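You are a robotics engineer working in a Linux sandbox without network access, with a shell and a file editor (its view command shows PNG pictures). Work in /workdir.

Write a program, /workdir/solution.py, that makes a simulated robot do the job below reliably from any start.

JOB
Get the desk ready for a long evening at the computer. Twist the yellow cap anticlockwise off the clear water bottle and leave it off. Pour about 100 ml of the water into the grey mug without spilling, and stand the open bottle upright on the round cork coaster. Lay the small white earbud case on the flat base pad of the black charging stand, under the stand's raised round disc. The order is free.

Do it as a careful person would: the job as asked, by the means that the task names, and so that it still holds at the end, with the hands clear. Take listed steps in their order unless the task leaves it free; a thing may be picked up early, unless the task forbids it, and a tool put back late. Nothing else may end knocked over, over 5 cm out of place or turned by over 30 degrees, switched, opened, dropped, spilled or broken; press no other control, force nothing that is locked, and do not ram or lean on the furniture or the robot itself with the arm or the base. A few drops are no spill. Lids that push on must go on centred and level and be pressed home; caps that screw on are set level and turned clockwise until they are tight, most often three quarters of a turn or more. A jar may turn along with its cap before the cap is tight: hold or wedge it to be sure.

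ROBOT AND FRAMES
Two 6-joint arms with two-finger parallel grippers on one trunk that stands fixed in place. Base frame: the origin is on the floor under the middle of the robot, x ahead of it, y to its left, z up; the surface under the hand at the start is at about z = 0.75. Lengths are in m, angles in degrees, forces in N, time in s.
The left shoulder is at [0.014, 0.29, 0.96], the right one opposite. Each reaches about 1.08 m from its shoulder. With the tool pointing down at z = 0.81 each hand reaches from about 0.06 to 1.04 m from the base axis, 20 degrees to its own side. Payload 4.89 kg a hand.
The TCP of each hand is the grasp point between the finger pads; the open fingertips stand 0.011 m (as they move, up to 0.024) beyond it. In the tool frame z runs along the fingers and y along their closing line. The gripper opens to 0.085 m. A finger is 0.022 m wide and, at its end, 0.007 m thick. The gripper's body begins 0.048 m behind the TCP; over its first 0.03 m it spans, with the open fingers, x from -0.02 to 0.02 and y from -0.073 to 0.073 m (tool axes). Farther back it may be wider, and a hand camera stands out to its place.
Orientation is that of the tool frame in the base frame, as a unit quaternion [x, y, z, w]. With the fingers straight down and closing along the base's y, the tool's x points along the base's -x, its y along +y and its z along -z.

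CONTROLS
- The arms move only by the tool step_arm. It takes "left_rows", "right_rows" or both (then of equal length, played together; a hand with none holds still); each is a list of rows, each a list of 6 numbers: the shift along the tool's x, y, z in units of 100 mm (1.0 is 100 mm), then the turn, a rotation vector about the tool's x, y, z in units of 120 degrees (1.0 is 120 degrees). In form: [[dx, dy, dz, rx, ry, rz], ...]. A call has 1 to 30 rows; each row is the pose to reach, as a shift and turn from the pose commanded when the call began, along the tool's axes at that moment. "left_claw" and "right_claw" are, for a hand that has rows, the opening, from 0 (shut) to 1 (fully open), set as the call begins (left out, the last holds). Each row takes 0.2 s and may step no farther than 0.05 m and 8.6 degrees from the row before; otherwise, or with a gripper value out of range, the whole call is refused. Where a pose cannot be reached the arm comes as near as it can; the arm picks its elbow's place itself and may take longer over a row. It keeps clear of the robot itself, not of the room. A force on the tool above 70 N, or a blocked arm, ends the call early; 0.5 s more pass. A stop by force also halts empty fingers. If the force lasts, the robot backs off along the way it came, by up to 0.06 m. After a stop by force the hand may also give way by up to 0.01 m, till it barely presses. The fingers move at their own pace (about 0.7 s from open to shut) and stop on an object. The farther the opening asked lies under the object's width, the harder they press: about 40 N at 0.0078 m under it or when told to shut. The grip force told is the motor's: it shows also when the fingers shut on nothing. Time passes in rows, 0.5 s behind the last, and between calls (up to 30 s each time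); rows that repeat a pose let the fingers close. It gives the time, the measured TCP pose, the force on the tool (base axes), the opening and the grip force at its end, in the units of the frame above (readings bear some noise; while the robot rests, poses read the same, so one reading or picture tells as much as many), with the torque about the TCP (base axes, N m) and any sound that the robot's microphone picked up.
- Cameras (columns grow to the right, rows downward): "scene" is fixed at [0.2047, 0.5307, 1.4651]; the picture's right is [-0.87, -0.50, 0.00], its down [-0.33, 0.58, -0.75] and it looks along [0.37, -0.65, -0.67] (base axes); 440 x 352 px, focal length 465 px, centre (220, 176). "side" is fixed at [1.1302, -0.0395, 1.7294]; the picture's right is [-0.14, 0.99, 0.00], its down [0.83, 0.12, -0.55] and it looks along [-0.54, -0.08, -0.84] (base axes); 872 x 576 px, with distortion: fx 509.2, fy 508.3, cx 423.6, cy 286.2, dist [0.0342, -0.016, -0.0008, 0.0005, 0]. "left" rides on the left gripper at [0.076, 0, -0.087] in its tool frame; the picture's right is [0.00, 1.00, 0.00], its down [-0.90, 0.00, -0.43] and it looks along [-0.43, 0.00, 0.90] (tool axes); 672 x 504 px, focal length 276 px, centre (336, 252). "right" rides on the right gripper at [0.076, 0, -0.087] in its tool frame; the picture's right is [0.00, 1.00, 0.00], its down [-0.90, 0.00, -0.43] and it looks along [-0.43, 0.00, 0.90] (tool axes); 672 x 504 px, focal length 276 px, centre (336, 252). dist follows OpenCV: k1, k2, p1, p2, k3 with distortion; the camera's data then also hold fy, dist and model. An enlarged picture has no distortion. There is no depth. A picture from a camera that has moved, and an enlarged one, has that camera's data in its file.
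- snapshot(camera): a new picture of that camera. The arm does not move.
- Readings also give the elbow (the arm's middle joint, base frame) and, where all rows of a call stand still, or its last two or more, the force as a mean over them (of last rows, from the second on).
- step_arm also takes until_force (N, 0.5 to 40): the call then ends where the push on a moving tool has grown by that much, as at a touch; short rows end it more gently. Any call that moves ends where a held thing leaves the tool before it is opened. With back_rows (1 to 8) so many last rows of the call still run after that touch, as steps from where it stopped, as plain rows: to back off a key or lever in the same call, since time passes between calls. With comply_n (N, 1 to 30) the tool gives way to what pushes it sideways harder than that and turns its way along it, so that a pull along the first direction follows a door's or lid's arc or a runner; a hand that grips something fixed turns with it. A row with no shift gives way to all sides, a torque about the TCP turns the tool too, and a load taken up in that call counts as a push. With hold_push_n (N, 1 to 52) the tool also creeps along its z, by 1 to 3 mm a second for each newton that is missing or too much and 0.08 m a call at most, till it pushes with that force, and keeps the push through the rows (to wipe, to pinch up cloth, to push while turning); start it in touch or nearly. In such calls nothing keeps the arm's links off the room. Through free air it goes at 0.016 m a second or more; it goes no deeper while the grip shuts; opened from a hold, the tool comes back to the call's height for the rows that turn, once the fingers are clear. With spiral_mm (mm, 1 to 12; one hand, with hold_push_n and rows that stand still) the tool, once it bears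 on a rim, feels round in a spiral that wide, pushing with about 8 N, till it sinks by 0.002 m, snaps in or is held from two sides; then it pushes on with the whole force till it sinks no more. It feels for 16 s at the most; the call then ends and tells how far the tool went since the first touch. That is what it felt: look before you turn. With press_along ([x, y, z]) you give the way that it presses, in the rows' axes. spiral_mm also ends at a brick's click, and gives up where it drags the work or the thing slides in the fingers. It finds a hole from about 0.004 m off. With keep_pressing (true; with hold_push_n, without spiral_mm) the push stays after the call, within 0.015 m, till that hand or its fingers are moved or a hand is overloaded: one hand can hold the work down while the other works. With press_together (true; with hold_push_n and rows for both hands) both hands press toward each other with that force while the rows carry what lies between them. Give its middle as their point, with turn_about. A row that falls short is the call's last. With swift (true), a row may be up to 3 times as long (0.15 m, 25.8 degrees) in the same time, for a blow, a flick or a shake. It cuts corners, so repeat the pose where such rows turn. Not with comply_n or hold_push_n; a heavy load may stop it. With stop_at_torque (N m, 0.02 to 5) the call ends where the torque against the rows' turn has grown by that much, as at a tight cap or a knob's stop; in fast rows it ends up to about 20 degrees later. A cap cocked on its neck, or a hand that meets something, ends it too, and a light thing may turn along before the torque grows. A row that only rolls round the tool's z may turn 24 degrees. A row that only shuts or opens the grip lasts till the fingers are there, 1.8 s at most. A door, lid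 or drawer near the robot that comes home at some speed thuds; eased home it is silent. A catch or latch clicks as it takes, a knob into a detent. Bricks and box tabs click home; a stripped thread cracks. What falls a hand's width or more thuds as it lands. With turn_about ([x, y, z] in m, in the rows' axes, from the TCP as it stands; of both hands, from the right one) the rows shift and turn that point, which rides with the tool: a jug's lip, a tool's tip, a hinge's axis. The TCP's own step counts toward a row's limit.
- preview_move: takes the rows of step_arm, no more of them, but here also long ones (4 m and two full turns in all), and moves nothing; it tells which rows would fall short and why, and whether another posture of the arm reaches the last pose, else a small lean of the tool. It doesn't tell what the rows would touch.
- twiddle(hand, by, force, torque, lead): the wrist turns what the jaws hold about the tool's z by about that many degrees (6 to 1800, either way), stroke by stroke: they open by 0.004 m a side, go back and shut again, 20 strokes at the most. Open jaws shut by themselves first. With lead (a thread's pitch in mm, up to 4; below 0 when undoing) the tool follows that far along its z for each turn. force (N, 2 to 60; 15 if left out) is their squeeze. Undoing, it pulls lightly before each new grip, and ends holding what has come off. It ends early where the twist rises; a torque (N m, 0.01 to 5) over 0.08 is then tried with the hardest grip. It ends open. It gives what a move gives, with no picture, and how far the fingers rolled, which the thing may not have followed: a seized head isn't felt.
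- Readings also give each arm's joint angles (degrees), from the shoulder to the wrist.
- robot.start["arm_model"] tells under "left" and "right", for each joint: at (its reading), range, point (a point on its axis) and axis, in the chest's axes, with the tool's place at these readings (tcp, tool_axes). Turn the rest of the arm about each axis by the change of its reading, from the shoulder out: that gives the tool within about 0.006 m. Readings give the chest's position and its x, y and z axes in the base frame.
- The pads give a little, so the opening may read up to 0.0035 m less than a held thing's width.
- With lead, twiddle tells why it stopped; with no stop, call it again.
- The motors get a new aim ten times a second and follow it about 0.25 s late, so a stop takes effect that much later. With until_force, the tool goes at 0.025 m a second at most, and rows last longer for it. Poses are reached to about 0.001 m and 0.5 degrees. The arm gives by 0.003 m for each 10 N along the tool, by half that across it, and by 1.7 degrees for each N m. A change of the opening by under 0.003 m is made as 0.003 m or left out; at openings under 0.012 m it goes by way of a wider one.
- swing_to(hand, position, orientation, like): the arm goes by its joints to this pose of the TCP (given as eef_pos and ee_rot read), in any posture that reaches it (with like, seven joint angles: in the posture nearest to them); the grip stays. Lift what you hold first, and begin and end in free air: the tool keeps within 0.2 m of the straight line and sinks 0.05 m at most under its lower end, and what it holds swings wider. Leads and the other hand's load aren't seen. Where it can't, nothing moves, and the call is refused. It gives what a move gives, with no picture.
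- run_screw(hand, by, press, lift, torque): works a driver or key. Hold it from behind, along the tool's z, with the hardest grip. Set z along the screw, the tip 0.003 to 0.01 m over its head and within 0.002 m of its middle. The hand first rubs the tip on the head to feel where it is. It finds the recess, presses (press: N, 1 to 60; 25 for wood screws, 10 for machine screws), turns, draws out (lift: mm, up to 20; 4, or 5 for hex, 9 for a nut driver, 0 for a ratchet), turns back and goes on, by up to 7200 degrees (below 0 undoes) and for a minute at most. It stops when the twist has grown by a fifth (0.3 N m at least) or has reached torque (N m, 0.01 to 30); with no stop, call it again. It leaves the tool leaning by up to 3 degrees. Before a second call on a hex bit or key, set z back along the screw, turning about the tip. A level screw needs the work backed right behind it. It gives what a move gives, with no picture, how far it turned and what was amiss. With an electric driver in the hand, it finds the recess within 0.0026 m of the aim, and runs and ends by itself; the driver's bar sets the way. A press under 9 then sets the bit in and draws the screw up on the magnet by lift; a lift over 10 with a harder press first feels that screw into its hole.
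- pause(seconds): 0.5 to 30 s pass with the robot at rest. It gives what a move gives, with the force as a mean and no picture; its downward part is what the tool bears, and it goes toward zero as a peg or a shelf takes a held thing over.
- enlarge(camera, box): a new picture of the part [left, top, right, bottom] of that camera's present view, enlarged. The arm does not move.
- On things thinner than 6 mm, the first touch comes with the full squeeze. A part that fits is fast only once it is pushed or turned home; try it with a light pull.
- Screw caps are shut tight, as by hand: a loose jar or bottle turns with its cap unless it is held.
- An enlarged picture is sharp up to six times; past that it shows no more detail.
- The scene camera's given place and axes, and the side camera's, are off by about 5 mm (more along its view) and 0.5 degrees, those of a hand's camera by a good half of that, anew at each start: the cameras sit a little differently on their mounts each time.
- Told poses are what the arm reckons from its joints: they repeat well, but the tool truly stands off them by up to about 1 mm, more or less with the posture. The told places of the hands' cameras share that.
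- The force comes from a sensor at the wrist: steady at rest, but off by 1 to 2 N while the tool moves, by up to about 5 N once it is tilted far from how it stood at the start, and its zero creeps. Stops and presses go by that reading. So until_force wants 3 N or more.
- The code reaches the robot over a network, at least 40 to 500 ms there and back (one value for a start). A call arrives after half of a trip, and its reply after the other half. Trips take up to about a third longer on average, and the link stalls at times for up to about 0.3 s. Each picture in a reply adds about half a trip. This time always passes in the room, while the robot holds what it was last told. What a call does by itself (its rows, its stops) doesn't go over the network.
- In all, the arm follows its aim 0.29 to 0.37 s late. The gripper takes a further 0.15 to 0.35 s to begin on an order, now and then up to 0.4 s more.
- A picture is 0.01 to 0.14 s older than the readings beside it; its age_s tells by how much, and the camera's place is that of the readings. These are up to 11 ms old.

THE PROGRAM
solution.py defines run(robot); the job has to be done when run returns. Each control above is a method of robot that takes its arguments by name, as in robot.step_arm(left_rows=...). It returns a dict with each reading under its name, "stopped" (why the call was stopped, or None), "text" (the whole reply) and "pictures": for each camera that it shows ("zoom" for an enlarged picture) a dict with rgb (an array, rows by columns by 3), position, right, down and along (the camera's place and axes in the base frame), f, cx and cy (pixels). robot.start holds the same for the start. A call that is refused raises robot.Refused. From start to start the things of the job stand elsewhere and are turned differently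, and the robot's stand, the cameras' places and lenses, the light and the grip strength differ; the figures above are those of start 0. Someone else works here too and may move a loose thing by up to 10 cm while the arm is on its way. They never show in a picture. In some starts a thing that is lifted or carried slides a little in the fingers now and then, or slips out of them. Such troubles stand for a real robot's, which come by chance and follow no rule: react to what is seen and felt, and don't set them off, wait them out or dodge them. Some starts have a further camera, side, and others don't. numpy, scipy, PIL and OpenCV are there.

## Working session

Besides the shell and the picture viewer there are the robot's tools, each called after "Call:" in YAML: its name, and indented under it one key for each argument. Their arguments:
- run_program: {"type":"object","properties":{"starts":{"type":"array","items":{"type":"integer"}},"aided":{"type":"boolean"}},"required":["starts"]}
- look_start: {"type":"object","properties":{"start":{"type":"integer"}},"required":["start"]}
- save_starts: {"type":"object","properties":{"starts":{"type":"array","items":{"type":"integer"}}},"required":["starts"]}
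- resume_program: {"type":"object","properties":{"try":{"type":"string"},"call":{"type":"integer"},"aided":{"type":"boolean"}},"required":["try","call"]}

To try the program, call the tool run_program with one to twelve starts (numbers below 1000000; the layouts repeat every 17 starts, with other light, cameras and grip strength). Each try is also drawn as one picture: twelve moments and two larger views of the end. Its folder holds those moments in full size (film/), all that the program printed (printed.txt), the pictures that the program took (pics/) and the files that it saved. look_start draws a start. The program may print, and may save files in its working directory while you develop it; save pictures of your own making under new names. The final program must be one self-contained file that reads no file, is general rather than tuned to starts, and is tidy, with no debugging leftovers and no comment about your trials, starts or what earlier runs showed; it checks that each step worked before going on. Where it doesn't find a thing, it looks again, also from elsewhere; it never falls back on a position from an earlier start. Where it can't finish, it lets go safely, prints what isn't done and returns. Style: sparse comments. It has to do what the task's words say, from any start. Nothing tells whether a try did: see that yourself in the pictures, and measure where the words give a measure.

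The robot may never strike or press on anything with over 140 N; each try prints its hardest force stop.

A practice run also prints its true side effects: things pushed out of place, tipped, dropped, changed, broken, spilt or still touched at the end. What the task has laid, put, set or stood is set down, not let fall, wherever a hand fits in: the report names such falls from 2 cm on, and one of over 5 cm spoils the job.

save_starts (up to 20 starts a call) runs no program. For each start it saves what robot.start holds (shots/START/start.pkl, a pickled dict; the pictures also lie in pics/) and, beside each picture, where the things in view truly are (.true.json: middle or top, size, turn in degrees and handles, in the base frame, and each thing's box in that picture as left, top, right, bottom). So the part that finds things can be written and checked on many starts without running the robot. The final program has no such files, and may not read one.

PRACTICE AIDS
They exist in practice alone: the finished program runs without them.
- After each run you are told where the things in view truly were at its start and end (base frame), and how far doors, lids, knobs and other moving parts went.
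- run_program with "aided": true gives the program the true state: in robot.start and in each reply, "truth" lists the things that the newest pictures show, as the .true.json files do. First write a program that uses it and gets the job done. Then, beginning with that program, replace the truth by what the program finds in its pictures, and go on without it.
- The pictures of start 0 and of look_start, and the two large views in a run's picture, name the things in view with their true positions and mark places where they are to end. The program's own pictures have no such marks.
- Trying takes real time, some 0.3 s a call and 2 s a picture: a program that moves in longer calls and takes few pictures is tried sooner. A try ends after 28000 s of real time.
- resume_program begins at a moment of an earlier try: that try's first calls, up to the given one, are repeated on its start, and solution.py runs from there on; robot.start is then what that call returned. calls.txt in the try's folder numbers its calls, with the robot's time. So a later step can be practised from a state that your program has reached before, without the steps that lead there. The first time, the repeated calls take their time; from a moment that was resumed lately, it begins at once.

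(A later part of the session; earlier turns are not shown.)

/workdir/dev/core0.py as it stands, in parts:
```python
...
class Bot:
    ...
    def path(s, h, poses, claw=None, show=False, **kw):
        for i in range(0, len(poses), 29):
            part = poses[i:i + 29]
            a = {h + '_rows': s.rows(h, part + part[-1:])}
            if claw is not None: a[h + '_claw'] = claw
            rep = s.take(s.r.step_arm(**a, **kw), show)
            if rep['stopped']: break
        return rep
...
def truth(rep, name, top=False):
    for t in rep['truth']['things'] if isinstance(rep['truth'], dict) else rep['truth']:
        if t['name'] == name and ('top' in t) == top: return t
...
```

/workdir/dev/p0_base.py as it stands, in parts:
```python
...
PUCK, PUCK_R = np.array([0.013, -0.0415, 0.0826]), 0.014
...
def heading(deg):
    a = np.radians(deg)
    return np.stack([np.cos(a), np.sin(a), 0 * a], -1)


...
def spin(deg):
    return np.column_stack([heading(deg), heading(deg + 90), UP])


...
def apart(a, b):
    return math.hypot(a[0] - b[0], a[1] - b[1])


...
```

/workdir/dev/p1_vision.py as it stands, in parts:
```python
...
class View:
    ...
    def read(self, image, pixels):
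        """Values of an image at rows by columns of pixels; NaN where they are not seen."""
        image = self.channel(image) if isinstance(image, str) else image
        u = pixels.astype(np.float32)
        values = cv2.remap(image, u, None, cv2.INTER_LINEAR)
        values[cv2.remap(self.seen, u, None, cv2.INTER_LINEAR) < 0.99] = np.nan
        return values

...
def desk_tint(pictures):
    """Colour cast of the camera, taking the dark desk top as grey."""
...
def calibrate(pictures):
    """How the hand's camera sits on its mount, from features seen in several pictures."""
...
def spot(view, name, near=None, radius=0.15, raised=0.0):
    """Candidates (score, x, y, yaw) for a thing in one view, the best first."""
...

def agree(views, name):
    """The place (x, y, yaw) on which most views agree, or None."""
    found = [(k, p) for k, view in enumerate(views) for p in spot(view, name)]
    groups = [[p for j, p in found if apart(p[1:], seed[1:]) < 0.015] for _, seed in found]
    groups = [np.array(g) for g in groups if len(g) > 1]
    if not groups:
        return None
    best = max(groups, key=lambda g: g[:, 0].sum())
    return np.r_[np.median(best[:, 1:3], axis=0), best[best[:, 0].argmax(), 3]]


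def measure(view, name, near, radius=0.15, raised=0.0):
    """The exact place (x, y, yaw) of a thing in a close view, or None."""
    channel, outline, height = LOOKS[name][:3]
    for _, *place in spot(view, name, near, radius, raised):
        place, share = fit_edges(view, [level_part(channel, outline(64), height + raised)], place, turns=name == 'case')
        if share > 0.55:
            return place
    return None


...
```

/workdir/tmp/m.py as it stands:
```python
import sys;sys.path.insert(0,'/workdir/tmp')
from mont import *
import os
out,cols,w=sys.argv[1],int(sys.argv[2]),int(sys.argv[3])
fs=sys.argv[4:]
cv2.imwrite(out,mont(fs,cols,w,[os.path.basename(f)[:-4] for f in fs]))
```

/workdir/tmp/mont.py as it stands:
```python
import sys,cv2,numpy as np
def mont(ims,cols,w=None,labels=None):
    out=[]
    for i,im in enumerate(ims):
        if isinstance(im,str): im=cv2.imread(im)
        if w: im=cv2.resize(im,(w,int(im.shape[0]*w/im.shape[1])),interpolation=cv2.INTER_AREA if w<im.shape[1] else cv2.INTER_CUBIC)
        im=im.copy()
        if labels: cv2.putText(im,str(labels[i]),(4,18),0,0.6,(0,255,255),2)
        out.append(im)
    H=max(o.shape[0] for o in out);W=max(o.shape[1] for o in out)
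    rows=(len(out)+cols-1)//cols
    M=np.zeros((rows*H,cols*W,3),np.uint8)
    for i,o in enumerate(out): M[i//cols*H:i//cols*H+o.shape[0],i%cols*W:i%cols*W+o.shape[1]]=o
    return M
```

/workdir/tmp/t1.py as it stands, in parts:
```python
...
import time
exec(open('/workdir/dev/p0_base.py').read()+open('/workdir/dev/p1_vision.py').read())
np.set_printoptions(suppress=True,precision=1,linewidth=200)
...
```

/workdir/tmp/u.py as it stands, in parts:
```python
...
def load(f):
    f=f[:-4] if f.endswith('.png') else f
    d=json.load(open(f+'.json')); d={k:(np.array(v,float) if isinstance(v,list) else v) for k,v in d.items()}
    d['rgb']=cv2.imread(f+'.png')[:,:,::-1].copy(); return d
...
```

Call:
run_program:
  starts: [34,35,36,37,39,41,43,44,45,46,49,50]
  aided: true

```text
start 34: the program ran to its end; ended at 33 s after 16 calls; force stops 0; side effects: none; picture: runs/009_start34/film.png
truly, at the start (base frame, m): water bottle middle [0.492, -0.046, 0.856], turned -132.0 degrees; mug middle [0.587, -0.364, 0.797], turned 90.0 degrees; coaster top [0.504, 0.116, 0.756], turned 124.0 degrees; earbud case middle [0.627, -0.252, 0.758], turned -160.0 degrees; charging stand base pad top [0.947, -0.074, 0.767], turned -79.0 degrees; lid middle [0.492, -0.046, 0.96], turned -132.0 degrees; earbud case lid middle [0.627, -0.252, 0.771], turned to -0.0 degrees (shut 0.0, open 105.0); coaster middle [0.504, 0.116, 0.753], turned 124.0 degrees; red usb stick middle [0.715, -0.376, 0.754], turned 45.0 degrees; blue phone middle [0.722, 0.105, 0.754], turned 11.0 degrees; paint brush middle [0.717, -0.515, 0.758], turned -99.0 degrees; second alt key middle [0.801, -0.388, 0.776], slid to -0.0 (shut 0.0, open 0.004); space bar middle [0.804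, -0.317, 0.776], slid to -0.0 (shut 0.0, open 0.004); function key middle [0.8, -0.412, 0.776], slid to -0.0 (shut 0.0, open 0.004); pen middle [0.683, -0.15, 0.755], turned -88.0 degrees; menu key middle [0.799, -0.435, 0.776], slid to -0.0 (shut 0.0, open 0.004)
truly, at the end (base frame, m): water bottle middle [0.492, -0.046, 0.856], turned -132.0 degrees; mug middle [0.587, -0.364, 0.797], turned 90.0 degrees; coaster top [0.504, 0.116, 0.756], turned 124.0 degrees; earbud case middle [0.627, -0.252, 0.758], turned -160.0 degrees; charging stand base pad top [0.947, -0.074, 0.767], turned -79.0 degrees; lid middle [0.492, -0.046, 0.96], turned -132.0 degrees; coaster middle [0.504, 0.116, 0.753], turned 124.0 degrees; blue phone middle [0.722, 0.105, 0.754], turned 11.0 degrees; buckle watch strap middle [0.723, -0.032, 0.752], turned to 0.9 degrees (shut -20.0, open 75.0); smart watch middle [0.725, -0.085, 0.755], turned 2.0 degrees; pen middle [0.683, -0.15, 0.755], turned -88.0 degrees; blue pencil middle [0.729, 0.399, 0.819], turned -86.0 degrees; yellow pencil middle [0.742, 0.398, 0.828], turned -86.0 degrees; pen pot middle [0.728, 0.385, 0.799], turned -90.0 degrees
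truly, parts that move: earbud case lid turns from 0 (shut) to 105 (open) degrees: -0 at the start, -0 to -0 on the way, -0 at the end; second alt key slides from 0 (shut) to 4 (open) mm: -0 at the start, -0 to -0 on the way, -0 at the end; space bar slides from 0 (shut) to 4 (open) mm: -0 at the start, -0 to -0 on the way, -0 at the end; function key slides from 0 (shut) to 4 (open) mm: -0 at the start, -0 to -0 on the way, -0 at the end; menu key slides from 0 (shut) to 4 (open) mm: -0 at the start, -0 to -0 on the way, -0 at the end; second control key slides from 0 (shut) to 4 (open) mm: -0 at the start, -0 to -0 on the way, -0 at the end; comma key slides from 0 (shut) to 4 (open) mm: -0 at the start, -0 to -0 on the way, -0 at the end; phone charging disc turns from 0 (shut) to 73 (open) degrees: -0 at the start, -0 to -0 on the way, -0 at the end

start 35: the program ran to its end; ended at 36 s after 16 calls; force stops 0; side effects: none; picture: runs/009_start35/film.png
truly, at the start (base frame, m): water bottle middle [0.634, -0.092, 0.856], turned -153.0 degrees; mug middle [0.612, -0.293, 0.797], turned 54.0 degrees; coaster top [0.611, 0.133, 0.756], turned -152.0 degrees; earbud case middle [0.608, -0.451, 0.758], turned 18.0 degrees; charging stand base pad top [0.997, -0.074, 0.767], turned -79.0 degrees; lid middle [0.634, -0.092, 0.96], turned -153.0 degrees; earbud case lid middle [0.608, -0.451, 0.771], turned to -0.0 degrees (shut 0.0, open 105.0)
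truly, at the end (base frame, m): water bottle middle [0.634, -0.092, 0.856], turned -153.0 degrees; mug middle [0.612, -0.293, 0.797], turned 54.0 degrees; coaster top [0.611, 0.133, 0.756], turned -152.0 degrees; earbud case middle [0.608, -0.451, 0.758], turned 18.0 degrees; charging stand base pad top [0.997, -0.074, 0.767], turned -79.0 degrees; lid middle [0.634, -0.092, 0.96], turned -153.0 degrees; coaster middle [0.611, 0.133, 0.753], turned -152.0 degrees; blue phone middle [0.772, 0.105, 0.754], turned 11.0 degrees; buckle watch strap middle [0.773, -0.032, 0.752], turned to 0.9 degrees (shut -20.0, open 75.0); smart watch middle [0.775, -0.085, 0.755], turned 2.0 degrees; pen middle [0.733, -0.15, 0.755], turned -88.0 degrees
truly, parts that move: earbud case lid turns from 0 (shut) to 105 (open) degrees: -0 at the start, -0 to -0 on the way, -0 at the end; long watch strap turns from -20 (shut) to 75 (open) degrees: 0.8 at the start, 0.8 to 0.8 on the way, 0.8 at the end; phone charging disc turns from 0 (shut) to 73 (open) degrees: -0 at the start, -0 to -0 on the way, -0 at the end; buckle watch strap turns from -20 (shut) to 75 (open) degrees: 0.9 at the start, 0.9 to 0.9 on the way, 0.9 at the end; control key slides from 0 (shut) to 4 (open) mm: -0 at the start, -0 to -0 on the way, -0 at the end; system key slides from 0 (shut) to 4 (open) mm: -0 at the start, -0 to -0 on the way, -0 at the end; alt key slides from 0 (shut) to 4 (open) mm: -0 at the start, -0 to -0 on the way, -0 at the end; letter z key slides from 0 (shut) to 4 (open) mm: -0 at the start, -0 to -0 on the way, -0 at the end

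start 36: the program ran to its end; ended at 40 s after 16 calls; force stops 0; side effects: none; picture: runs/009_start36/film.png
truly, at the start (base frame, m): water bottle middle [0.52, 0.12, 0.856], turned 43.0 degrees; mug middle [0.633, -0.21, 0.797], turned -53.0 degrees; coaster top [0.549, 0.378, 0.756], turned 168.0 degrees; earbud case middle [0.597, -0.05, 0.758], turned -33.0 degrees; charging stand base pad top [0.997, 0.026, 0.767], turned -79.0 degrees; lid middle [0.52, 0.12, 0.96], turned 42.0 degrees; earbud case lid middle [0.597, -0.05, 0.771], turned to -0.0 degrees (shut 0.0, open 105.0); pen middle [0.733, -0.05, 0.755], turned -88.0 degrees; coaster middle [0.549, 0.378, 0.753], turned 168.0 degrees; red usb stick middle [0.765, -0.276, 0.754], turned 45.0 degrees; long watch strap middle [0.777, -0.05, 0.752], turned to 0.8 degrees (shut -20.0, open 75.0)
truly, at the end (base frame, m): water bottle middle [0.52, 0.12, 0.856], turned 43.0 degrees; mug middle [0.633, -0.21, 0.797], turned -53.0 degrees; coaster top [0.549, 0.378, 0.756], turned 168.0 degrees; earbud case middle [0.597, -0.05, 0.758], turned -33.0 degrees; charging stand base pad top [0.997, 0.026, 0.767], turned -79.0 degrees; lid middle [0.52, 0.12, 0.96], turned 42.0 degrees; earbud case lid middle [0.597, -0.05, 0.771], turned to -0.0 degrees (shut 0.0, open 105.0); pen middle [0.733, -0.05, 0.755], turned -88.0 degrees; buckle watch strap middle [0.773, 0.068, 0.752], turned to 0.9 degrees (shut -20.0, open 75.0); coaster middle [0.549, 0.378, 0.753], turned 168.0 degrees; smart watch middle [0.775, 0.015, 0.755], turned 2.0 degrees; blue phone middle [0.772, 0.205, 0.754], turned 11.0 degrees; long watch strap middle [0.777, -0.05, 0.752], turned to 0.8 degrees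 (shut -20.0, open 75.0)
truly, parts that move: earbud case lid turns from 0 (shut) to 105 (open) degrees: -0 at the start, -0 to -0 on the way, -0 at the end; long watch strap turns from -20 (shut) to 75 (open) degrees: 0.8 at the start, 0.8 to 0.8 on the way, 0.8 at the end; system key slides from 0 (shut) to 4 (open) mm: -0 at the start, -0 to -0 on the way, -0 at the end; alt key slides from 0 (shut) to 4 (open) mm: -0 at the start, -0 to -0 on the way, -0 at the end; control key slides from 0 (shut) to 4 (open) mm: -0 at the start, -0 to -0 on the way, -0 at the end; letter z key slides from 0 (shut) to 4 (open) mm: -0 at the start, -0 to -0 on the way, -0 at the end; shift key slides from 0 (shut) to 4 (open) mm: -0 at the start, -0 to -0 on the way, -0 at the end; space bar slides from 0 (shut) to 4 (open) mm: -0 at the start, -0 to -0 on the way, -0 at the end

start 37: the program ran to its end; ended at 39 s after 16 calls; force stops 0; side effects: none; picture: runs/009_start37/film.png
truly, at the start (base frame, m): water bottle middle [0.47, 0.054, 0.856], turned 143.0 degrees; mug middle [0.57, -0.126, 0.797], turned -38.0 degrees; coaster top [0.494, 0.166, 0.756], turned 87.0 degrees; earbud case middle [0.795, -0.076, 0.758], turned 112.0 degrees; charging stand base pad top [0.947, -0.024, 0.767], turned -79.0 degrees; lid middle [0.47, 0.054, 0.96], turned 143.0 degrees; pen middle [0.683, -0.1, 0.755], turned -88.0 degrees
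truly, at the end (base frame, m): water bottle middle [0.47, 0.054, 0.856], turned 143.0 degrees; mug middle [0.57, -0.126, 0.797], turned -38.0 degrees; coaster top [0.494, 0.166, 0.756], turned 87.0 degrees; earbud case middle [0.795, -0.076, 0.758], turned 112.0 degrees; charging stand base pad top [0.947, -0.024, 0.767], turned -79.0 degrees; lid middle [0.47, 0.054, 0.96], turned 143.0 degrees; coaster middle [0.494, 0.166, 0.753], turned 87.0 degrees; blue phone middle [0.722, 0.155, 0.754], turned 11.0 degrees; buckle watch strap middle [0.723, 0.018, 0.752], turned to 0.9 degrees (shut -20.0, open 75.0); smart watch middle [0.725, -0.035, 0.755], turned 2.0 degrees; pen middle [0.683, -0.1, 0.755], turned -88.0 degrees; long watch strap middle [0.727, -0.1, 0.752], turned to 0.8 degrees (shut -20.0, open 75.0); earbud case lid middle [0.795, -0.076, 0.771], turned to -0.0 degrees (shut 0.0, open 105.0)
truly, parts that move: phone charging disc turns from 0 (shut) to 73 (open) degrees: -0 at the start, -0 to -0 on the way, -0 at the end; control key slides from 0 (shut) to 4 (open) mm: -0 at the start, -0 to -0 on the way, -0 at the end; system key slides from 0 (shut) to 4 (open) mm: -0 at the start, -0 to -0 on the way, -0 at the end; earbud case lid turns from 0 (shut) to 105 (open) degrees: -0 at the start, -0 to -0 on the way, -0 at the end; alt key slides from 0 (shut) to 4 (open) mm: -0 at the start, -0 to -0 on the way, -0 at the end; long watch strap turns from -20 (shut) to 75 (open) degrees: 0.8 at the start, 0.8 to 0.8 on the way, 0.8 at the end; shift key slides from 0 (shut) to 4 (open) mm: -0 at the start, -0 to -0 on the way, -0 at the end; letter z key slides from 0 (shut) to 4 (open) mm: -0 at the start, -0 to -0 on the way, -0 at the end

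start 39: the program ran to its end; ended at 41 s after 16 calls; force stops 0; side effects: none; picture: runs/009_start39/film.png
truly, at the start (base frame, m): water bottle middle [0.617, -0.069, 0.856], turned -75.0 degrees; mug middle [0.469, -0.073, 0.797], turned 91.0 degrees; coaster top [0.521, 0.285, 0.756], turned 75.0 degrees; earbud case middle [0.802, -0.079, 0.758], turned 150.0 degrees; charging stand base pad top [0.947, -0.074, 0.767], turned -79.0 degrees; lid middle [0.617, -0.069, 0.96], turned -75.0 degrees; coaster middle [0.521, 0.285, 0.753], turned 75.0 degrees; blue phone middle [0.722, 0.105, 0.754], turned 11.0 degrees; yellow pencil middle [0.742, 0.398, 0.828], turned -86.0 degrees; blue pencil middle [0.729, 0.399, 0.819], turned -86.0 degrees; desk lamp middle [0.646, 0.492, 0.955], turned 85.0 degrees; pen pot middle [0.728, 0.385, 0.799], turned -90.0 degrees; buckle watch strap middle [0.723, -0.032, 0.752], turned to 0.9 degrees (shut -20.0, open 75.0)
truly, at the end (base frame, m): water bottle middle [0.617, -0.069, 0.856], turned -75.0 degrees; mug middle [0.469, -0.073, 0.797], turned 91.0 degrees; coaster top [0.521, 0.285, 0.756], turned 75.0 degrees; earbud case middle [0.802, -0.079, 0.758], turned 150.0 degrees; charging stand base pad top [0.947, -0.074, 0.767], turned -79.0 degrees; lid middle [0.617, -0.069, 0.96], turned -75.0 degrees; coaster middle [0.521, 0.285, 0.753], turned 75.0 degrees; blue phone middle [0.722, 0.105, 0.754], turned 11.0 degrees; buckle watch strap middle [0.723, -0.032, 0.752], turned to 0.9 degrees (shut -20.0, open 75.0); smart watch middle [0.725, -0.085, 0.755], turned 2.0 degrees; pen middle [0.683, -0.15, 0.755], turned -88.0 degrees; blue pencil middle [0.729, 0.399, 0.819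], turned -86.0 degrees; yellow pencil middle [0.742, 0.398, 0.828], turned -86.0 degrees; pen pot middle [0.728, 0.385, 0.799], turned -90.0 degrees; earbud case lid middle [0.802, -0.079, 0.771], turned to -0.0 degrees (shut 0.0, open 105.0)
truly, parts that move: buckle watch strap turns from -20 (shut) to 75 (open) degrees: 0.9 at the start, 0.9 to 0.9 on the way, 0.9 at the end; phone charging disc turns from 0 (shut) to 73 (open) degrees: -0 at the start, -0 to -0 on the way, -0 at the end; earbud case lid turns from 0 (shut) to 105 (open) degrees: -0 at the start, -0 to -0 on the way, -0 at the end; control key slides from 0 (shut) to 4 (open) mm: -0 at the start, -0 to -0 on the way, -0 at the end; long watch strap turns from -20 (shut) to 75 (open) degrees: 0.8 at the start, 0.8 to 0.8 on the way, 0.8 at the end; system key slides from 0 (shut) to 4 (open) mm: -0 at the start, -0 to -0 on the way, -0 at the end; shift key slides from 0 (shut) to 4 (open) mm: -0 at the start, -0 to -0 on the way, -0 at the end; alt key slides from 0 (shut) to 4 (open) mm: -0 at the start, -0 to -0 on the way, -0 at the end

start 41: the program ran to its end; ended at 33 s after 16 calls; force stops 0; side effects: none; picture: runs/009_start41/film.png
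truly, at the start (base frame, m): water bottle middle [0.487, 0.171, 0.856], turned 1.0 degrees; mug middle [0.509, 0.033, 0.797], turned 116.0 degrees; coaster top [0.593, 0.262, 0.756], turned -87.0 degrees; earbud case middle [0.525, -0.1, 0.758], turned -11.0 degrees; charging stand base pad top [0.947, -0.024, 0.767], turned -79.0 degrees; lid middle [0.487, 0.171, 0.96], turned 1.0 degrees; earbud case lid middle [0.525, -0.1, 0.771], turned to -0.0 degrees (shut 0.0, open 105.0); desk lamp middle [0.646, 0.542, 0.955], turned 85.0 degrees; pen middle [0.683, -0.1, 0.755], turned -88.0 degrees; long watch strap middle [0.727, -0.1, 0.752], turned to 0.8 degrees (shut -20.0, open 75.0); alt key middle [0.807, -0.195, 0.776], slid to -0.0 (shut 0.0, open 0.004); system key middle [0.808, -0.172, 0.776], slid to -0.0 (shut 0.0, open 0.004); smart watch middle [0.725, -0.035, 0.755], turned 2.0 degrees; control key middle [0.809, -0.148, 0.776], slid to -0.0 (shut 0.0, open 0.004); red usb stick middle [0.715, -0.326, 0.754], turned 45.0 degrees; desk lamp plug middle [0.735, 0.626, 0.9], turned -11.0 degrees
truly, at the end (base frame, m): water bottle middle [0.487, 0.171, 0.856], turned 1.0 degrees; mug middle [0.509, 0.033, 0.797], turned 116.0 degrees; coaster top [0.593, 0.262, 0.756], turned -87.0 degrees; earbud case middle [0.525, -0.1, 0.758], turned -11.0 degrees; charging stand base pad top [0.947, -0.024, 0.767], turned -79.0 degrees; lid middle [0.487, 0.171, 0.96], turned 1.0 degrees; earbud case lid middle [0.525, -0.1, 0.771], turned to -0.0 degrees (shut 0.0, open 105.0); coaster middle [0.593, 0.262, 0.753], turned -87.0 degrees; blue phone middle [0.722, 0.155, 0.754], turned 11.0 degrees; buckle watch strap middle [0.723, 0.018, 0.752], turned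 to 0.9 degrees (shut -20.0, open 75.0); smart watch middle [0.725, -0.035, 0.755], turned 2.0 degrees; pen middle [0.683, -0.1, 0.755], turned -88.0 degrees; long watch strap middle [0.727, -0.1, 0.752], turned to 0.8 degrees (shut -20.0, open 75.0)
truly, parts that move: earbud case lid turns from 0 (shut) to 105 (open) degrees: -0 at the start, -0 to -0 on the way, -0 at the end; long watch strap turns from -20 (shut) to 75 (open) degrees: 0.8 at the start, 0.8 to 0.8 on the way, 0.8 at the end; alt key slides from 0 (shut) to 4 (open) mm: -0 at the start, -0 to -0 on the way, -0 at the end; system key slides from 0 (shut) to 4 (open) mm: -0 at the start, -0 to -0 on the way, -0 at the end; control key slides from 0 (shut) to 4 (open) mm: -0 at the start, -0 to -0 on the way, -0 at the end; space bar slides from 0 (shut) to 4 (open) mm: -0 at the start, -0 to -0 on the way, -0 at the end; letter z key slides from 0 (shut) to 4 (open) mm: -0 at the start, -0 to -0 on the way, -0 at the end; phone charging disc turns from 0 (shut) to 73 (open) degrees: -0 at the start, -0 to -0 on the way, -0 at the end

start 43: the program ran to its end; ended at 33 s after 16 calls; force stops 0; side effects: none; picture: runs/009_start43/film.png
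truly, at the start (base frame, m): water bottle middle [0.584, -0.065, 0.856], turned 50.0 degrees; mug middle [0.533, -0.165, 0.797], turned -177.0 degrees; coaster top [0.508, 0.133, 0.756], turned 52.0 degrees; earbud case middle [0.535, -0.285, 0.758], turned 151.0 degrees; charging stand base pad top [0.947, -0.074, 0.767], turned -79.0 degrees; lid middle [0.584, -0.065, 0.96], turned 50.0 degrees; coaster middle [0.508, 0.133, 0.753], turned 52.0 degrees; earbud case lid middle [0.535, -0.285, 0.771], turned to -0.0 degrees (shut 0.0, open 105.0); blue phone middle [0.722, 0.105, 0.754], turned 11.0 degrees; buckle watch strap middle [0.723, -0.032, 0.752], turned to 0.9 degrees (shut -20.0, open 75.0)
truly, at the end (base frame, m): water bottle middle [0.584, -0.065, 0.856], turned 50.0 degrees; mug middle [0.533, -0.165, 0.797], turned -177.0 degrees; coaster top [0.508, 0.133, 0.756], turned 52.0 degrees; earbud case middle [0.535, -0.285, 0.758], turned 151.0 degrees; charging stand base pad top [0.947, -0.074, 0.767], turned -79.0 degrees; lid middle [0.584, -0.065, 0.96], turned 50.0 degrees; coaster middle [0.508, 0.133, 0.753], turned 52.0 degrees; blue phone middle [0.722, 0.105, 0.754], turned 11.0 degrees; buckle watch strap middle [0.723, -0.032, 0.752], turned to 0.9 degrees (shut -20.0, open 75.0); smart watch middle [0.725, -0.085, 0.755], turned 2.0 degrees; pen middle [0.683, -0.15, 0.755], turned -88.0 degrees; blue pencil middle [0.729, 0.399, 0.819], turned -86.0 degrees; yellow pencil middle [0.742, 0.398, 0.828], turned -86.0 degrees; pen pot middle [0.728, 0.385, 0.799], turned -90.0 degrees
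truly, parts that move: earbud case lid turns from 0 (shut) to 105 (open) degrees: -0 at the start, -0 to -0 on the way, -0 at the end; buckle watch strap turns from -20 (shut) to 75 (open) degrees: 0.9 at the start, 0.9 to 0.9 on the way, 0.9 at the end; phone charging disc turns from 0 (shut) to 73 (open) degrees: -0 at the start, -0 to -0 on the way, -0 at the end; control key slides from 0 (shut) to 4 (open) mm: -0 at the start, -0 to -0 on the way, -0 at the end; long watch strap turns from -20 (shut) to 75 (open) degrees: 0.8 at the start, 0.8 to 0.8 on the way, 0.8 at the end; system key slides from 0 (shut) to 4 (open) mm: -0 at the start, -0 to -0 on the way, -0 at the end; shift key slides from 0 (shut) to 4 (open) mm: -0 at the start, -0 to -0 on the way, -0 at the end; alt key slides from 0 (shut) to 4 (open) mm: -0 at the start, -0 to -0 on the way, -0 at the end

start 44: the program ran to its end; ended at 37 s after 16 calls; force stops 0; side effects: none; picture: runs/009_start44/film.png
truly, at the start (base frame, m): water bottle middle [0.62, 0.202, 0.856], turned -34.0 degrees; mug middle [0.59, -0.459, 0.797], turned -10.0 degrees; coaster top [0.536, 0.055, 0.756], turned -99.0 degrees; earbud case middle [0.582, -0.249, 0.758], turned -97.0 degrees; charging stand base pad top [0.997, -0.074, 0.767], turned -79.0 degrees; lid middle [0.62, 0.202, 0.96], turned -35.0 degrees; earbud case lid middle [0.582, -0.249, 0.771], turned to -0.0 degrees (shut 0.0, open 105.0); coaster middle [0.536, 0.055, 0.753], turned -99.0 degrees; desk lamp middle [0.696, 0.492, 0.955], turned 85.0 degrees; pen middle [0.733, -0.15, 0.755], turned -88.0 degrees
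truly, at the end (base frame, m): water bottle middle [0.62, 0.202, 0.856], turned -34.0 degrees; mug middle [0.59, -0.459, 0.797], turned -10.0 degrees; coaster top [0.536, 0.055, 0.756], turned -99.0 degrees; earbud case middle [0.582, -0.249, 0.758], turned -97.0 degrees; charging stand base pad top [0.997, -0.074, 0.767], turned -79.0 degrees; lid middle [0.62, 0.202, 0.96], turned -35.0 degrees; coaster middle [0.536, 0.055, 0.753], turned -99.0 degrees; blue phone middle [0.772, 0.105, 0.754], turned 11.0 degrees; buckle watch strap middle [0.773, -0.032, 0.752], turned to 0.9 degrees (shut -20.0, open 75.0); smart watch middle [0.775, -0.085, 0.755], turned 2.0 degrees; pen middle [0.733, -0.15, 0.755], turned -88.0 degrees
truly, parts that move: earbud case lid turns from 0 (shut) to 105 (open) degrees: -0 at the start, -0 to -0 on the way, -0 at the end; long watch strap turns from -20 (shut) to 75 (open) degrees: 0.8 at the start, 0.8 to 0.8 on the way, 0.8 at the end; phone charging disc turns from 0 (shut) to 73 (open) degrees: -0 at the start, -0 to -0 on the way, -0 at the end; buckle watch strap turns from -20 (shut) to 75 (open) degrees: 0.9 at the start, 0.9 to 0.9 on the way, 0.9 at the end; control key slides from 0 (shut) to 4 (open) mm: -0 at the start, -0 to -0 on the way, -0 at the end; system key slides from 0 (shut) to 4 (open) mm: -0 at the start, -0 to -0 on the way, -0 at the end; alt key slides from 0 (shut) to 4 (open) mm: -0 at the start, -0 to -0 on the way, -0 at the end; letter z key slides from 0 (shut) to 4 (open) mm: -0 at the start, -0 to -0 on the way, -0 at the end

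start 45: the program ran to its end; ended at 33 s after 16 calls; force stops 0; side effects: none; picture: runs/009_start45/film.png
truly, at the start (base frame, m): water bottle middle [0.535, -0.03, 0.856], turned 30.0 degrees; mug middle [0.48, -0.313, 0.797], turned 85.0 degrees; coaster top [0.493, 0.411, 0.756], turned -133.0 degrees; earbud case middle [0.717, -0.188, 0.758], turned -53.0 degrees; charging stand base pad top [0.947, 0.026, 0.767], turned -79.0 degrees; lid middle [0.535, -0.03, 0.96], turned 30.0 degrees; earbud case lid middle [0.717, -0.188, 0.771], turned to -0.0 degrees (shut 0.0, open 105.0); red usb stick middle [0.715, -0.276, 0.754], turned 45.0 degrees; second alt key middle [0.801, -0.288, 0.776], slid to -0.0 (shut 0.0, open 0.004); space bar middle [0.804, -0.217, 0.776], slid to -0.0 (shut 0.0, open 0.004); function key middle [0.8, -0.312, 0.776], slid to -0.0 (shut 0.0, open 0.004); menu key middle [0.799, -0.336, 0.776], slid to -0.0 (shut 0.0, open 0.004); letter m key middle [0.821, -0.253, 0.776], slid to -0.0 (shut 0.0, open 0.004); comma key middle [0.82, -0.272, 0.776], slid to -0.0 (shut 0.0, open 0.004); letter n key middle [0.822, -0.234, 0.776], slid to -0.0 (shut 0.0, open 0.004); full-stop key middle [0.82, -0.291, 0.776], slid to -0.0 (shut 0.0, open 0.004)
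truly, at the end (base frame, m): water bottle middle [0.535, -0.03, 0.856], turned 30.0 degrees; mug middle [0.48, -0.313, 0.797], turned 85.0 degrees; coaster top [0.493, 0.411, 0.756], turned -133.0 degrees; earbud case middle [0.717, -0.188, 0.758], turned -53.0 degrees; charging stand base pad top [0.947, 0.026, 0.767], turned -79.0 degrees; lid middle [0.535, -0.03, 0.96], turned 30.0 degrees; buckle watch strap middle [0.723, 0.068, 0.752], turned to 0.9 degrees (shut -20.0, open 75.0); pen middle [0.683, -0.05, 0.755], turned -88.0 degrees; smart watch middle [0.725, 0.015, 0.755], turned 2.0 degrees; blue phone middle [0.722, 0.205, 0.754], turned 11.0 degrees; long watch strap middle [0.727, -0.05, 0.752], turned to 0.8 degrees (shut -20.0, open 75.0); coaster middle [0.493, 0.411, 0.753], turned -133.0 degrees
truly, parts that move: earbud case lid turns from 0 (shut) to 105 (open) degrees: -0 at the start, -0 to -0 on the way, -0 at the end; second alt key slides from 0 (shut) to 4 (open) mm: -0 at the start, -0 to -0 on the way, -0 at the end; space bar slides from 0 (shut) to 4 (open) mm: -0 at the start, -0 to -0 on the way, -0 at the end; function key slides from 0 (shut) to 4 (open) mm: -0 at the start, -0 to -0 on the way, -0 at the end; menu key slides from 0 (shut) to 4 (open) mm: -0 at the start, -0 to -0 on the way, -0 at the end; letter m key slides from 0 (shut) to 4 (open) mm: -0 at the start, -0 to -0 on the way, -0 at the end; comma key slides from 0 (shut) to 4 (open) mm: -0 at the start, -0 to -0 on the way, -0 at the end; letter n key slides from 0 (shut) to 4 (open) mm: -0 at the start, -0 to -0 on the way, -0 at the end

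start 46: the program ran to its end; ended at 41 s after 16 calls; force stops 0; side effects: none; picture: runs/009_start46/film.png
truly, at the start (base frame, m): water bottle middle [0.576, 0.076, 0.856], turned -8.0 degrees; mug middle [0.683, -0.239, 0.797], turned -3.0 degrees; coaster top [0.573, 0.302, 0.756], turned -73.0 degrees; earbud case middle [0.645, -0.034, 0.758], turned -177.0 degrees; charging stand base pad top [0.997, -0.024, 0.767], turned -79.0 degrees; lid middle [0.576, 0.076, 0.96], turned -8.0 degrees; coaster middle [0.573, 0.302, 0.753], turned -73.0 degrees; desk lamp middle [0.696, 0.542, 0.955], turned 85.0 degrees; yellow pencil middle [0.792, 0.448, 0.828], turned -86.0 degrees; blue pencil middle [0.779, 0.448, 0.819], turned -86.0 degrees
truly, at the end (base frame, m): water bottle middle [0.576, 0.076, 0.856], turned -8.0 degrees; mug middle [0.683, -0.239, 0.797], turned -3.0 degrees; coaster top [0.573, 0.302, 0.756], turned -73.0 degrees; earbud case middle [0.645, -0.034, 0.758], turned -177.0 degrees; charging stand base pad top [0.997, -0.024, 0.767], turned -79.0 degrees; lid middle [0.576, 0.076, 0.96], turned -8.0 degrees; earbud case lid middle [0.645, -0.034, 0.771], turned to -0.0 degrees (shut 0.0, open 105.0); coaster middle [0.573, 0.302, 0.753], turned -73.0 degrees; blue phone middle [0.772, 0.155, 0.754], turned 11.0 degrees; buckle watch strap middle [0.773, 0.018, 0.752], turned to 0.9 degrees (shut -20.0, open 75.0); pen middle [0.733, -0.1, 0.755], turned -88.0 degrees; smart watch middle [0.775, -0.035, 0.755], turned 2.0 degrees
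truly, parts that move: earbud case lid turns from 0 (shut) to 105 (open) degrees: -0 at the start, -0 to -0 on the way, -0 at the end; long watch strap turns from -20 (shut) to 75 (open) degrees: 0.8 at the start, 0.8 to 0.8 on the way, 0.8 at the end; control key slides from 0 (shut) to 4 (open) mm: -0 at the start, -0 to -0 on the way, -0 at the end; system key slides from 0 (shut) to 4 (open) mm: -0 at the start, -0 to -0 on the way, -0 at the end; alt key slides from 0 (shut) to 4 (open) mm: -0 at the start, -0 to -0 on the way, -0 at the end; space bar slides from 0 (shut) to 4 (open) mm: -0 at the start, -0 to -0 on the way, -0 at the end; letter c key slides from 0 (shut) to 4 (open) mm: -0 at the start, -0 to -0 on the way, -0 at the end; letter x key slides from 0 (shut) to 4 (open) mm: -0 at the start, -0 to -0 on the way, -0 at the end

start 49: the program ran to its end; ended at 33 s after 16 calls; force stops 0; side effects: none; picture: runs/009_start49/film.png
truly, at the start (base frame, m): water bottle middle [0.576, -0.026, 0.856], turned 153.0 degrees; mug middle [0.522, -0.152, 0.797], turned 92.0 degrees; coaster top [0.642, 0.304, 0.756], turned 161.0 degrees; earbud case middle [0.65, -0.443, 0.758], turned -90.0 degrees; charging stand base pad top [0.997, -0.074, 0.767], turned -79.0 degrees; lid middle [0.576, -0.026, 0.96], turned 153.0 degrees; earbud case lid middle [0.65, -0.443, 0.771], turned to -0.0 degrees (shut 0.0, open 105.0); red usb stick middle [0.765, -0.376, 0.754], turned 45.0 degrees; paint brush middle [0.767, -0.515, 0.758], turned -99.0 degrees; function key middle [0.85, -0.412, 0.776], slid to -0.0 (shut 0.0, open 0.004); second alt key middle [0.851, -0.388, 0.776], slid to -0.0 (shut 0.0, open 0.004); menu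 key middle [0.849, -0.436, 0.776], slid to -0.0 (shut 0.0, open 0.004); second control key middle [0.848, -0.459, 0.776], slid to -0.0 (shut 0.0, open 0.004); space bar middle [0.854, -0.317, 0.776], slid to -0.0 (shut 0.0, open 0.004); slash key middle [0.869, -0.41, 0.776], slid to -0.0 (shut 0.0, open 0.004); full-stop key middle [0.87, -0.391, 0.776], slid to -0.0 (shut 0.0, open 0.004)
truly, at the end (base frame, m): water bottle middle [0.576, -0.026, 0.856], turned 153.0 degrees; mug middle [0.522, -0.152, 0.797], turned 92.0 degrees; coaster top [0.642, 0.304, 0.756], turned 161.0 degrees; earbud case middle [0.65, -0.443, 0.758], turned -90.0 degrees; charging stand base pad top [0.997, -0.074, 0.767], turned -79.0 degrees; lid middle [0.576, -0.026, 0.96], turned 153.0 degrees; coaster middle [0.642, 0.304, 0.753], turned 161.0 degrees; blue phone middle [0.772, 0.105, 0.754], turned 11.0 degrees; buckle watch strap middle [0.773, -0.032, 0.752], turned to 0.9 degrees (shut -20.0, open 75.0); smart watch middle [0.775, -0.085, 0.755], turned 2.0 degrees; pen middle [0.733, -0.15, 0.755], turned -88.0 degrees
truly, parts that move: earbud case lid turns from 0 (shut) to 105 (open) degrees: -0 at the start, -0 to -0 on the way, -0 at the end; function key slides from 0 (shut) to 4 (open) mm: -0 at the start, -0 to -0 on the way, -0 at the end; second alt key slides from 0 (shut) to 4 (open) mm: -0 at the start, -0 to -0 on the way, -0 at the end; menu key slides from 0 (shut) to 4 (open) mm: -0 at the start, -0 to -0 on the way, -0 at the end; second control key slides from 0 (shut) to 4 (open) mm: -0 at the start, -0 to -0 on the way, -0 at the end; space bar slides from 0 (shut) to 4 (open) mm: -0 at the start, -0 to -0 on the way, -0 at the end; slash key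 slides from 0 (shut) to 4 (open) mm: -0 at the start, -0 to -0 on the way, -0 at the end; full-stop key slides from 0 (shut) to 4 (open) mm: -0 at the start, -0 to -0 on the way, -0 at the end

start 50: the program ran to its end; ended at 40 s after 16 calls; force stops 0; side effects: none; picture: runs/009_start50/film.png
truly, at the start (base frame, m): water bottle middle [0.618, -0.068, 0.856], turned -165.0 degrees; mug middle [0.577, -0.279, 0.797], turned 87.0 degrees; coaster top [0.543, 0.131, 0.756], turned -131.0 degrees; earbud case middle [0.85, -0.123, 0.758], turned 40.0 degrees; charging stand base pad top [0.997, -0.074, 0.767], turned -79.0 degrees; lid middle [0.618, -0.068, 0.96], turned -165.0 degrees; paint brush middle [0.767, -0.515, 0.758], turned -99.0 degrees; red usb stick middle [0.765, -0.376, 0.754], turned 45.0 degrees; coaster middle [0.543, 0.131, 0.753], turned -131.0 degrees; second control key middle [0.848, -0.459, 0.776], slid to -0.0 (shut 0.0, open 0.004); menu key middle [0.849, -0.436, 0.776], slid to -0.0 (shut 0.0, open 0.004); function key middle [0.85, -0.412, 0.776], slid to -0.0 (shut 0.0, open 0.004); second alt key middle [0.851, -0.388, 0.776], slid to -0.0 (shut 0.0, open 0.004); second shift key middle [0.867, -0.446, 0.776], slid to -0.0 (shut 0.0, open 0.004); slash key middle [0.869, -0.41, 0.776], slid to -0.0 (shut 0.0, open 0.004); full-stop key middle [0.87, -0.391, 0.776], slid to -0.0 (shut 0.0, open 0.004)
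truly, at the end (base frame, m): water bottle middle [0.618, -0.068, 0.856], turned -165.0 degrees; mug middle [0.577, -0.279, 0.797], turned 87.0 degrees; coaster top [0.543, 0.131, 0.756], turned -131.0 degrees; earbud case middle [0.85, -0.123, 0.758], turned 40.0 degrees; charging stand base pad top [0.997, -0.074, 0.767], turned -79.0 degrees; lid middle [0.618, -0.068, 0.96], turned -165.0 degrees; coaster middle [0.543, 0.131, 0.753], turned -131.0 degrees; blue phone middle [0.772, 0.105, 0.754], turned 11.0 degrees; buckle watch strap middle [0.773, -0.032, 0.752], turned to 0.9 degrees (shut -20.0, open 75.0); smart watch middle [0.775, -0.085, 0.755], turned 2.0 degrees; pen middle [0.733, -0.15, 0.755], turned -88.0 degrees
truly, parts that move: second control key slides from 0 (shut) to 4 (open) mm: -0 at the start, -0 to -0 on the way, -0 at the end; menu key slides from 0 (shut) to 4 (open) mm: -0 at the start, -0 to -0 on the way, -0 at the end; function key slides from 0 (shut) to 4 (open) mm: -0 at the start, -0 to -0 on the way, -0 at the end; second alt key slides from 0 (shut) to 4 (open) mm: -0 at the start, -0 to -0 on the way, -0 at the end; second shift key slides from 0 (shut) to 4 (open) mm: -0 at the start, -0 to -0 on the way, -0 at the end; slash key slides from 0 (shut) to 4 (open) mm: -0 at the start, -0 to -0 on the way, -0 at the end; full-stop key slides from 0 (shut) to 4 (open) mm: -0 at the start, -0 to -0 on the way, -0 at the end; comma key slides from 0 (shut) to 4 (open) mm: -0 at the start, -0 to -0 on the way, -0 at the end
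```

```bash
cd /workdir; cat runs/009_start34/log.txt; cat > tmp/t2.py <<'E'
import sys; sys.path.insert(0,'/workdir/tmp')
from u import load, mont, glob, json
import time,pickle
exec(open('/workdir/dev/p0_base.py').read()+open('/workdir/dev/p1_vision.py').read())
np.set_printoptions(suppress=True,precision=1,linewidth=200)
def getrun(R):
    import os
    T=json.load(open(R+'/truth.json'))
    pics=[load(f) for f in sorted(glob.glob(R+'/pics/*_right.png'))]
    c=R+'/cal.pkl'
    if not os.path.exists(c): pickle.dump((calibrate(pics),desk_tint(pics)),open(c,'wb'))
    m,tint=pickle.load(open(c,'rb'))
    V=[View(p,m,tint) for p in pics[1:]]
    tr={'bottle':np.r_[T['lid']['centre'][:2],0],'mug':np.r_[(np.array(T['mug']['centre'])-0.019*heading(T['mug']['yaw']))[:2],0],'coaster':np.r_[T['coaster_top']['top'][:2],0],'case':np.r_[T['earbud case']['centre'][:2],T['earbud case']['yaw']]}
    pad=np.array(T['charging stand base pad_top']['top']); tr['puck']=np.r_[(pad+spin(11)@PUCK)[:2],0]; tr['stand']=np.r_[pad[:2],11]
    return V,tr,T
if __name__=='__main__':
  for R in sorted(glob.glob('/workdir/runs/009_*')):
    V,tr,T=getrun(R); out=[]
    for n in ('bottle','mug','coaster','case','puck'):
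        c=candidates(V,n)
        k=[i for i,p in enumerate(c) if apart(p,tr[n])<0.015]
        out.append(f"{n} #{k[0] if k else None}/{len(c)} {apart(c[k[0]],tr[n])*1000 if k else -1:.0f}mm s={c[k[0]][3] if k else 0:.1f} rival={max([p[3] for i,p in enumerate(c) if i not in k]+[0]):.1f}")
    print(R[-2:],' | '.join(out))
E
python3 - <<'E'
s=open('/workdir/dev/p1_vision.py').read()
a=s.index('def agree('); b=s.index('def measure(')
s=s[:a]+'''def candidates(views, name):
    """Places (x, y, yaw, score) where views agree on a thing, the likeliest first."""
    found = np.array([p for view in views for p in spot(view, name)]).reshape(-1, 4)
    places = []
    while len(found):
        close = cdist(found[:, 1:3], found[:, 1:3]) < 0.015
        chosen = close[(close @ found[:, 0]).argmax()]
        group, found = found[chosen], found[~chosen]
        places.append(np.r_[np.median(group[:, 1:3], axis=0), group[group[:, 0].argmax(), 3], group[:, 0].sum()])
    return places


'''+s[b:]
open('/workdir/dev/p1_vision.py','w').write(s)
E
python3 tmp/t2.py; python3 tmp/m.py tmp/a.png 3 560 runs/009_start45/pics/*_right.png
```

```text
[-0.4, -1.3, 0.0, 89.2, -1.8, 20.4, 0.4] [-0.2105 -1.2714 89.0631 -2.2083 20.2105  0.    ]
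[-0.3, -1.1, 0.0, 88.8, -2.5, -19.5, -0.2] [ -0.2103  -1.209   89.0022  -2.2068 -19.7897   0.    ]
[15.0, -5.6, 0.0, 132.2, 36.7, -75.2, 0.1] [ 14.7031  -5.6587 132.1147  36.4561 -74.7031   0.    ]
34 bottle #0/1 4mm s=1.7 rival=0.0 | mug #0/9 1mm s=2.8 rival=1.0 | coaster #0/1 2mm s=3.8 rival=0.0 | case #0/6 1mm s=4.6 rival=1.8 | puck #0/10 3mm s=4.9 rival=2.4
35 bottle #0/1 7mm s=3.5 rival=0.0 | mug #0/10 2mm s=2.7 rival=0.7 | coaster #0/1 1mm s=3.9 rival=0.0 | case #0/6 1mm s=2.6 rival=1.6 | puck #0/12 3mm s=4.2 rival=1.0
36 bottle #1/2 4mm s=0.9 rival=1.2 | mug #0/8 1mm s=3.4 rival=0.8 | coaster #0/1 1mm s=2.4 rival=0.0 | case #0/6 1mm s=5.0 rival=2.5 | puck #0/12 3mm s=4.4 rival=1.3
37 bottle #0/1 12mm s=1.8 rival=0.0 | mug #0/9 2mm s=4.1 rival=0.9 | coaster #0/1 2mm s=2.9 rival=0.0 | case #0/7 4mm s=4.4 rival=1.5 | puck #0/10 0mm s=4.4 rival=2.2
39 bottle #0/1 11mm s=3.8 rival=0.0 | mug #0/7 2mm s=2.9 rival=1.0 | coaster #0/1 1mm s=2.5 rival=0.0 | case #0/4 2mm s=4.5 rival=2.3 | puck #0/11 1mm s=4.1 rival=2.3
41 bottle #0/1 14mm s=2.8 rival=0.0 | mug #0/9 4mm s=3.9 rival=0.9 | coaster #0/1 1mm s=3.6 rival=0.0 | case #0/6 3mm s=5.0 rival=1.9 | puck #0/12 2mm s=5.1 rival=1.3
43 bottle #0/1 1mm s=4.3 rival=0.0 | mug #0/9 2mm s=2.4 rival=0.6 | coaster #0/1 8mm s=3.3 rival=0.0 | case #0/6 4mm s=4.3 rival=2.4 | puck #None/13 -1mm s=0.0 rival=3.8
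44 bottle #None/1 -1mm s=0.0 rival=2.7 | mug #1/11 1mm s=1.6 rival=1.8 | coaster #0/1 1mm s=4.7 rival=0.0 | case #0/6 1mm s=4.2 rival=1.9 | puck #0/12 1mm s=4.8 rival=1.2
45 bottle #0/1 4mm s=2.5 rival=0.0 | mug #0/8 0mm s=1.9 rival=0.8 | coaster #0/1 1mm s=2.3 rival=0.0 | case #0/7 2mm s=4.7 rival=1.8 | puck #0/13 6mm s=3.4 rival=1.1
46 bottle #0/1 12mm s=2.4 rival=0.0 | mug #0/9 0mm s=3.6 rival=1.0 | coaster #0/1 1mm s=2.6 rival=0.0 | case #0/5 1mm s=4.7 rival=1.9 | puck #0/13 4mm s=3.5 rival=1.2
49 bottle #0/1 6mm s=3.3 rival=0.0 | mug #0/11 1mm s=2.8 rival=0.7 | coaster #0/1 0mm s=2.7 rival=0.0 | case #0/4 4mm s=2.6 rival=2.4 | puck #0/12 1mm s=4.7 rival=1.2
50 bottle #0/2 12mm s=2.1 rival=0.3 | mug #0/11 2mm s=2.0 rival=0.8 | coaster #0/1 2mm s=2.3 rival=0.0 | case #0/6 4mm s=3.6 rival=2.8 | puck #0/14 5mm s=1.7 rival=1.3
```

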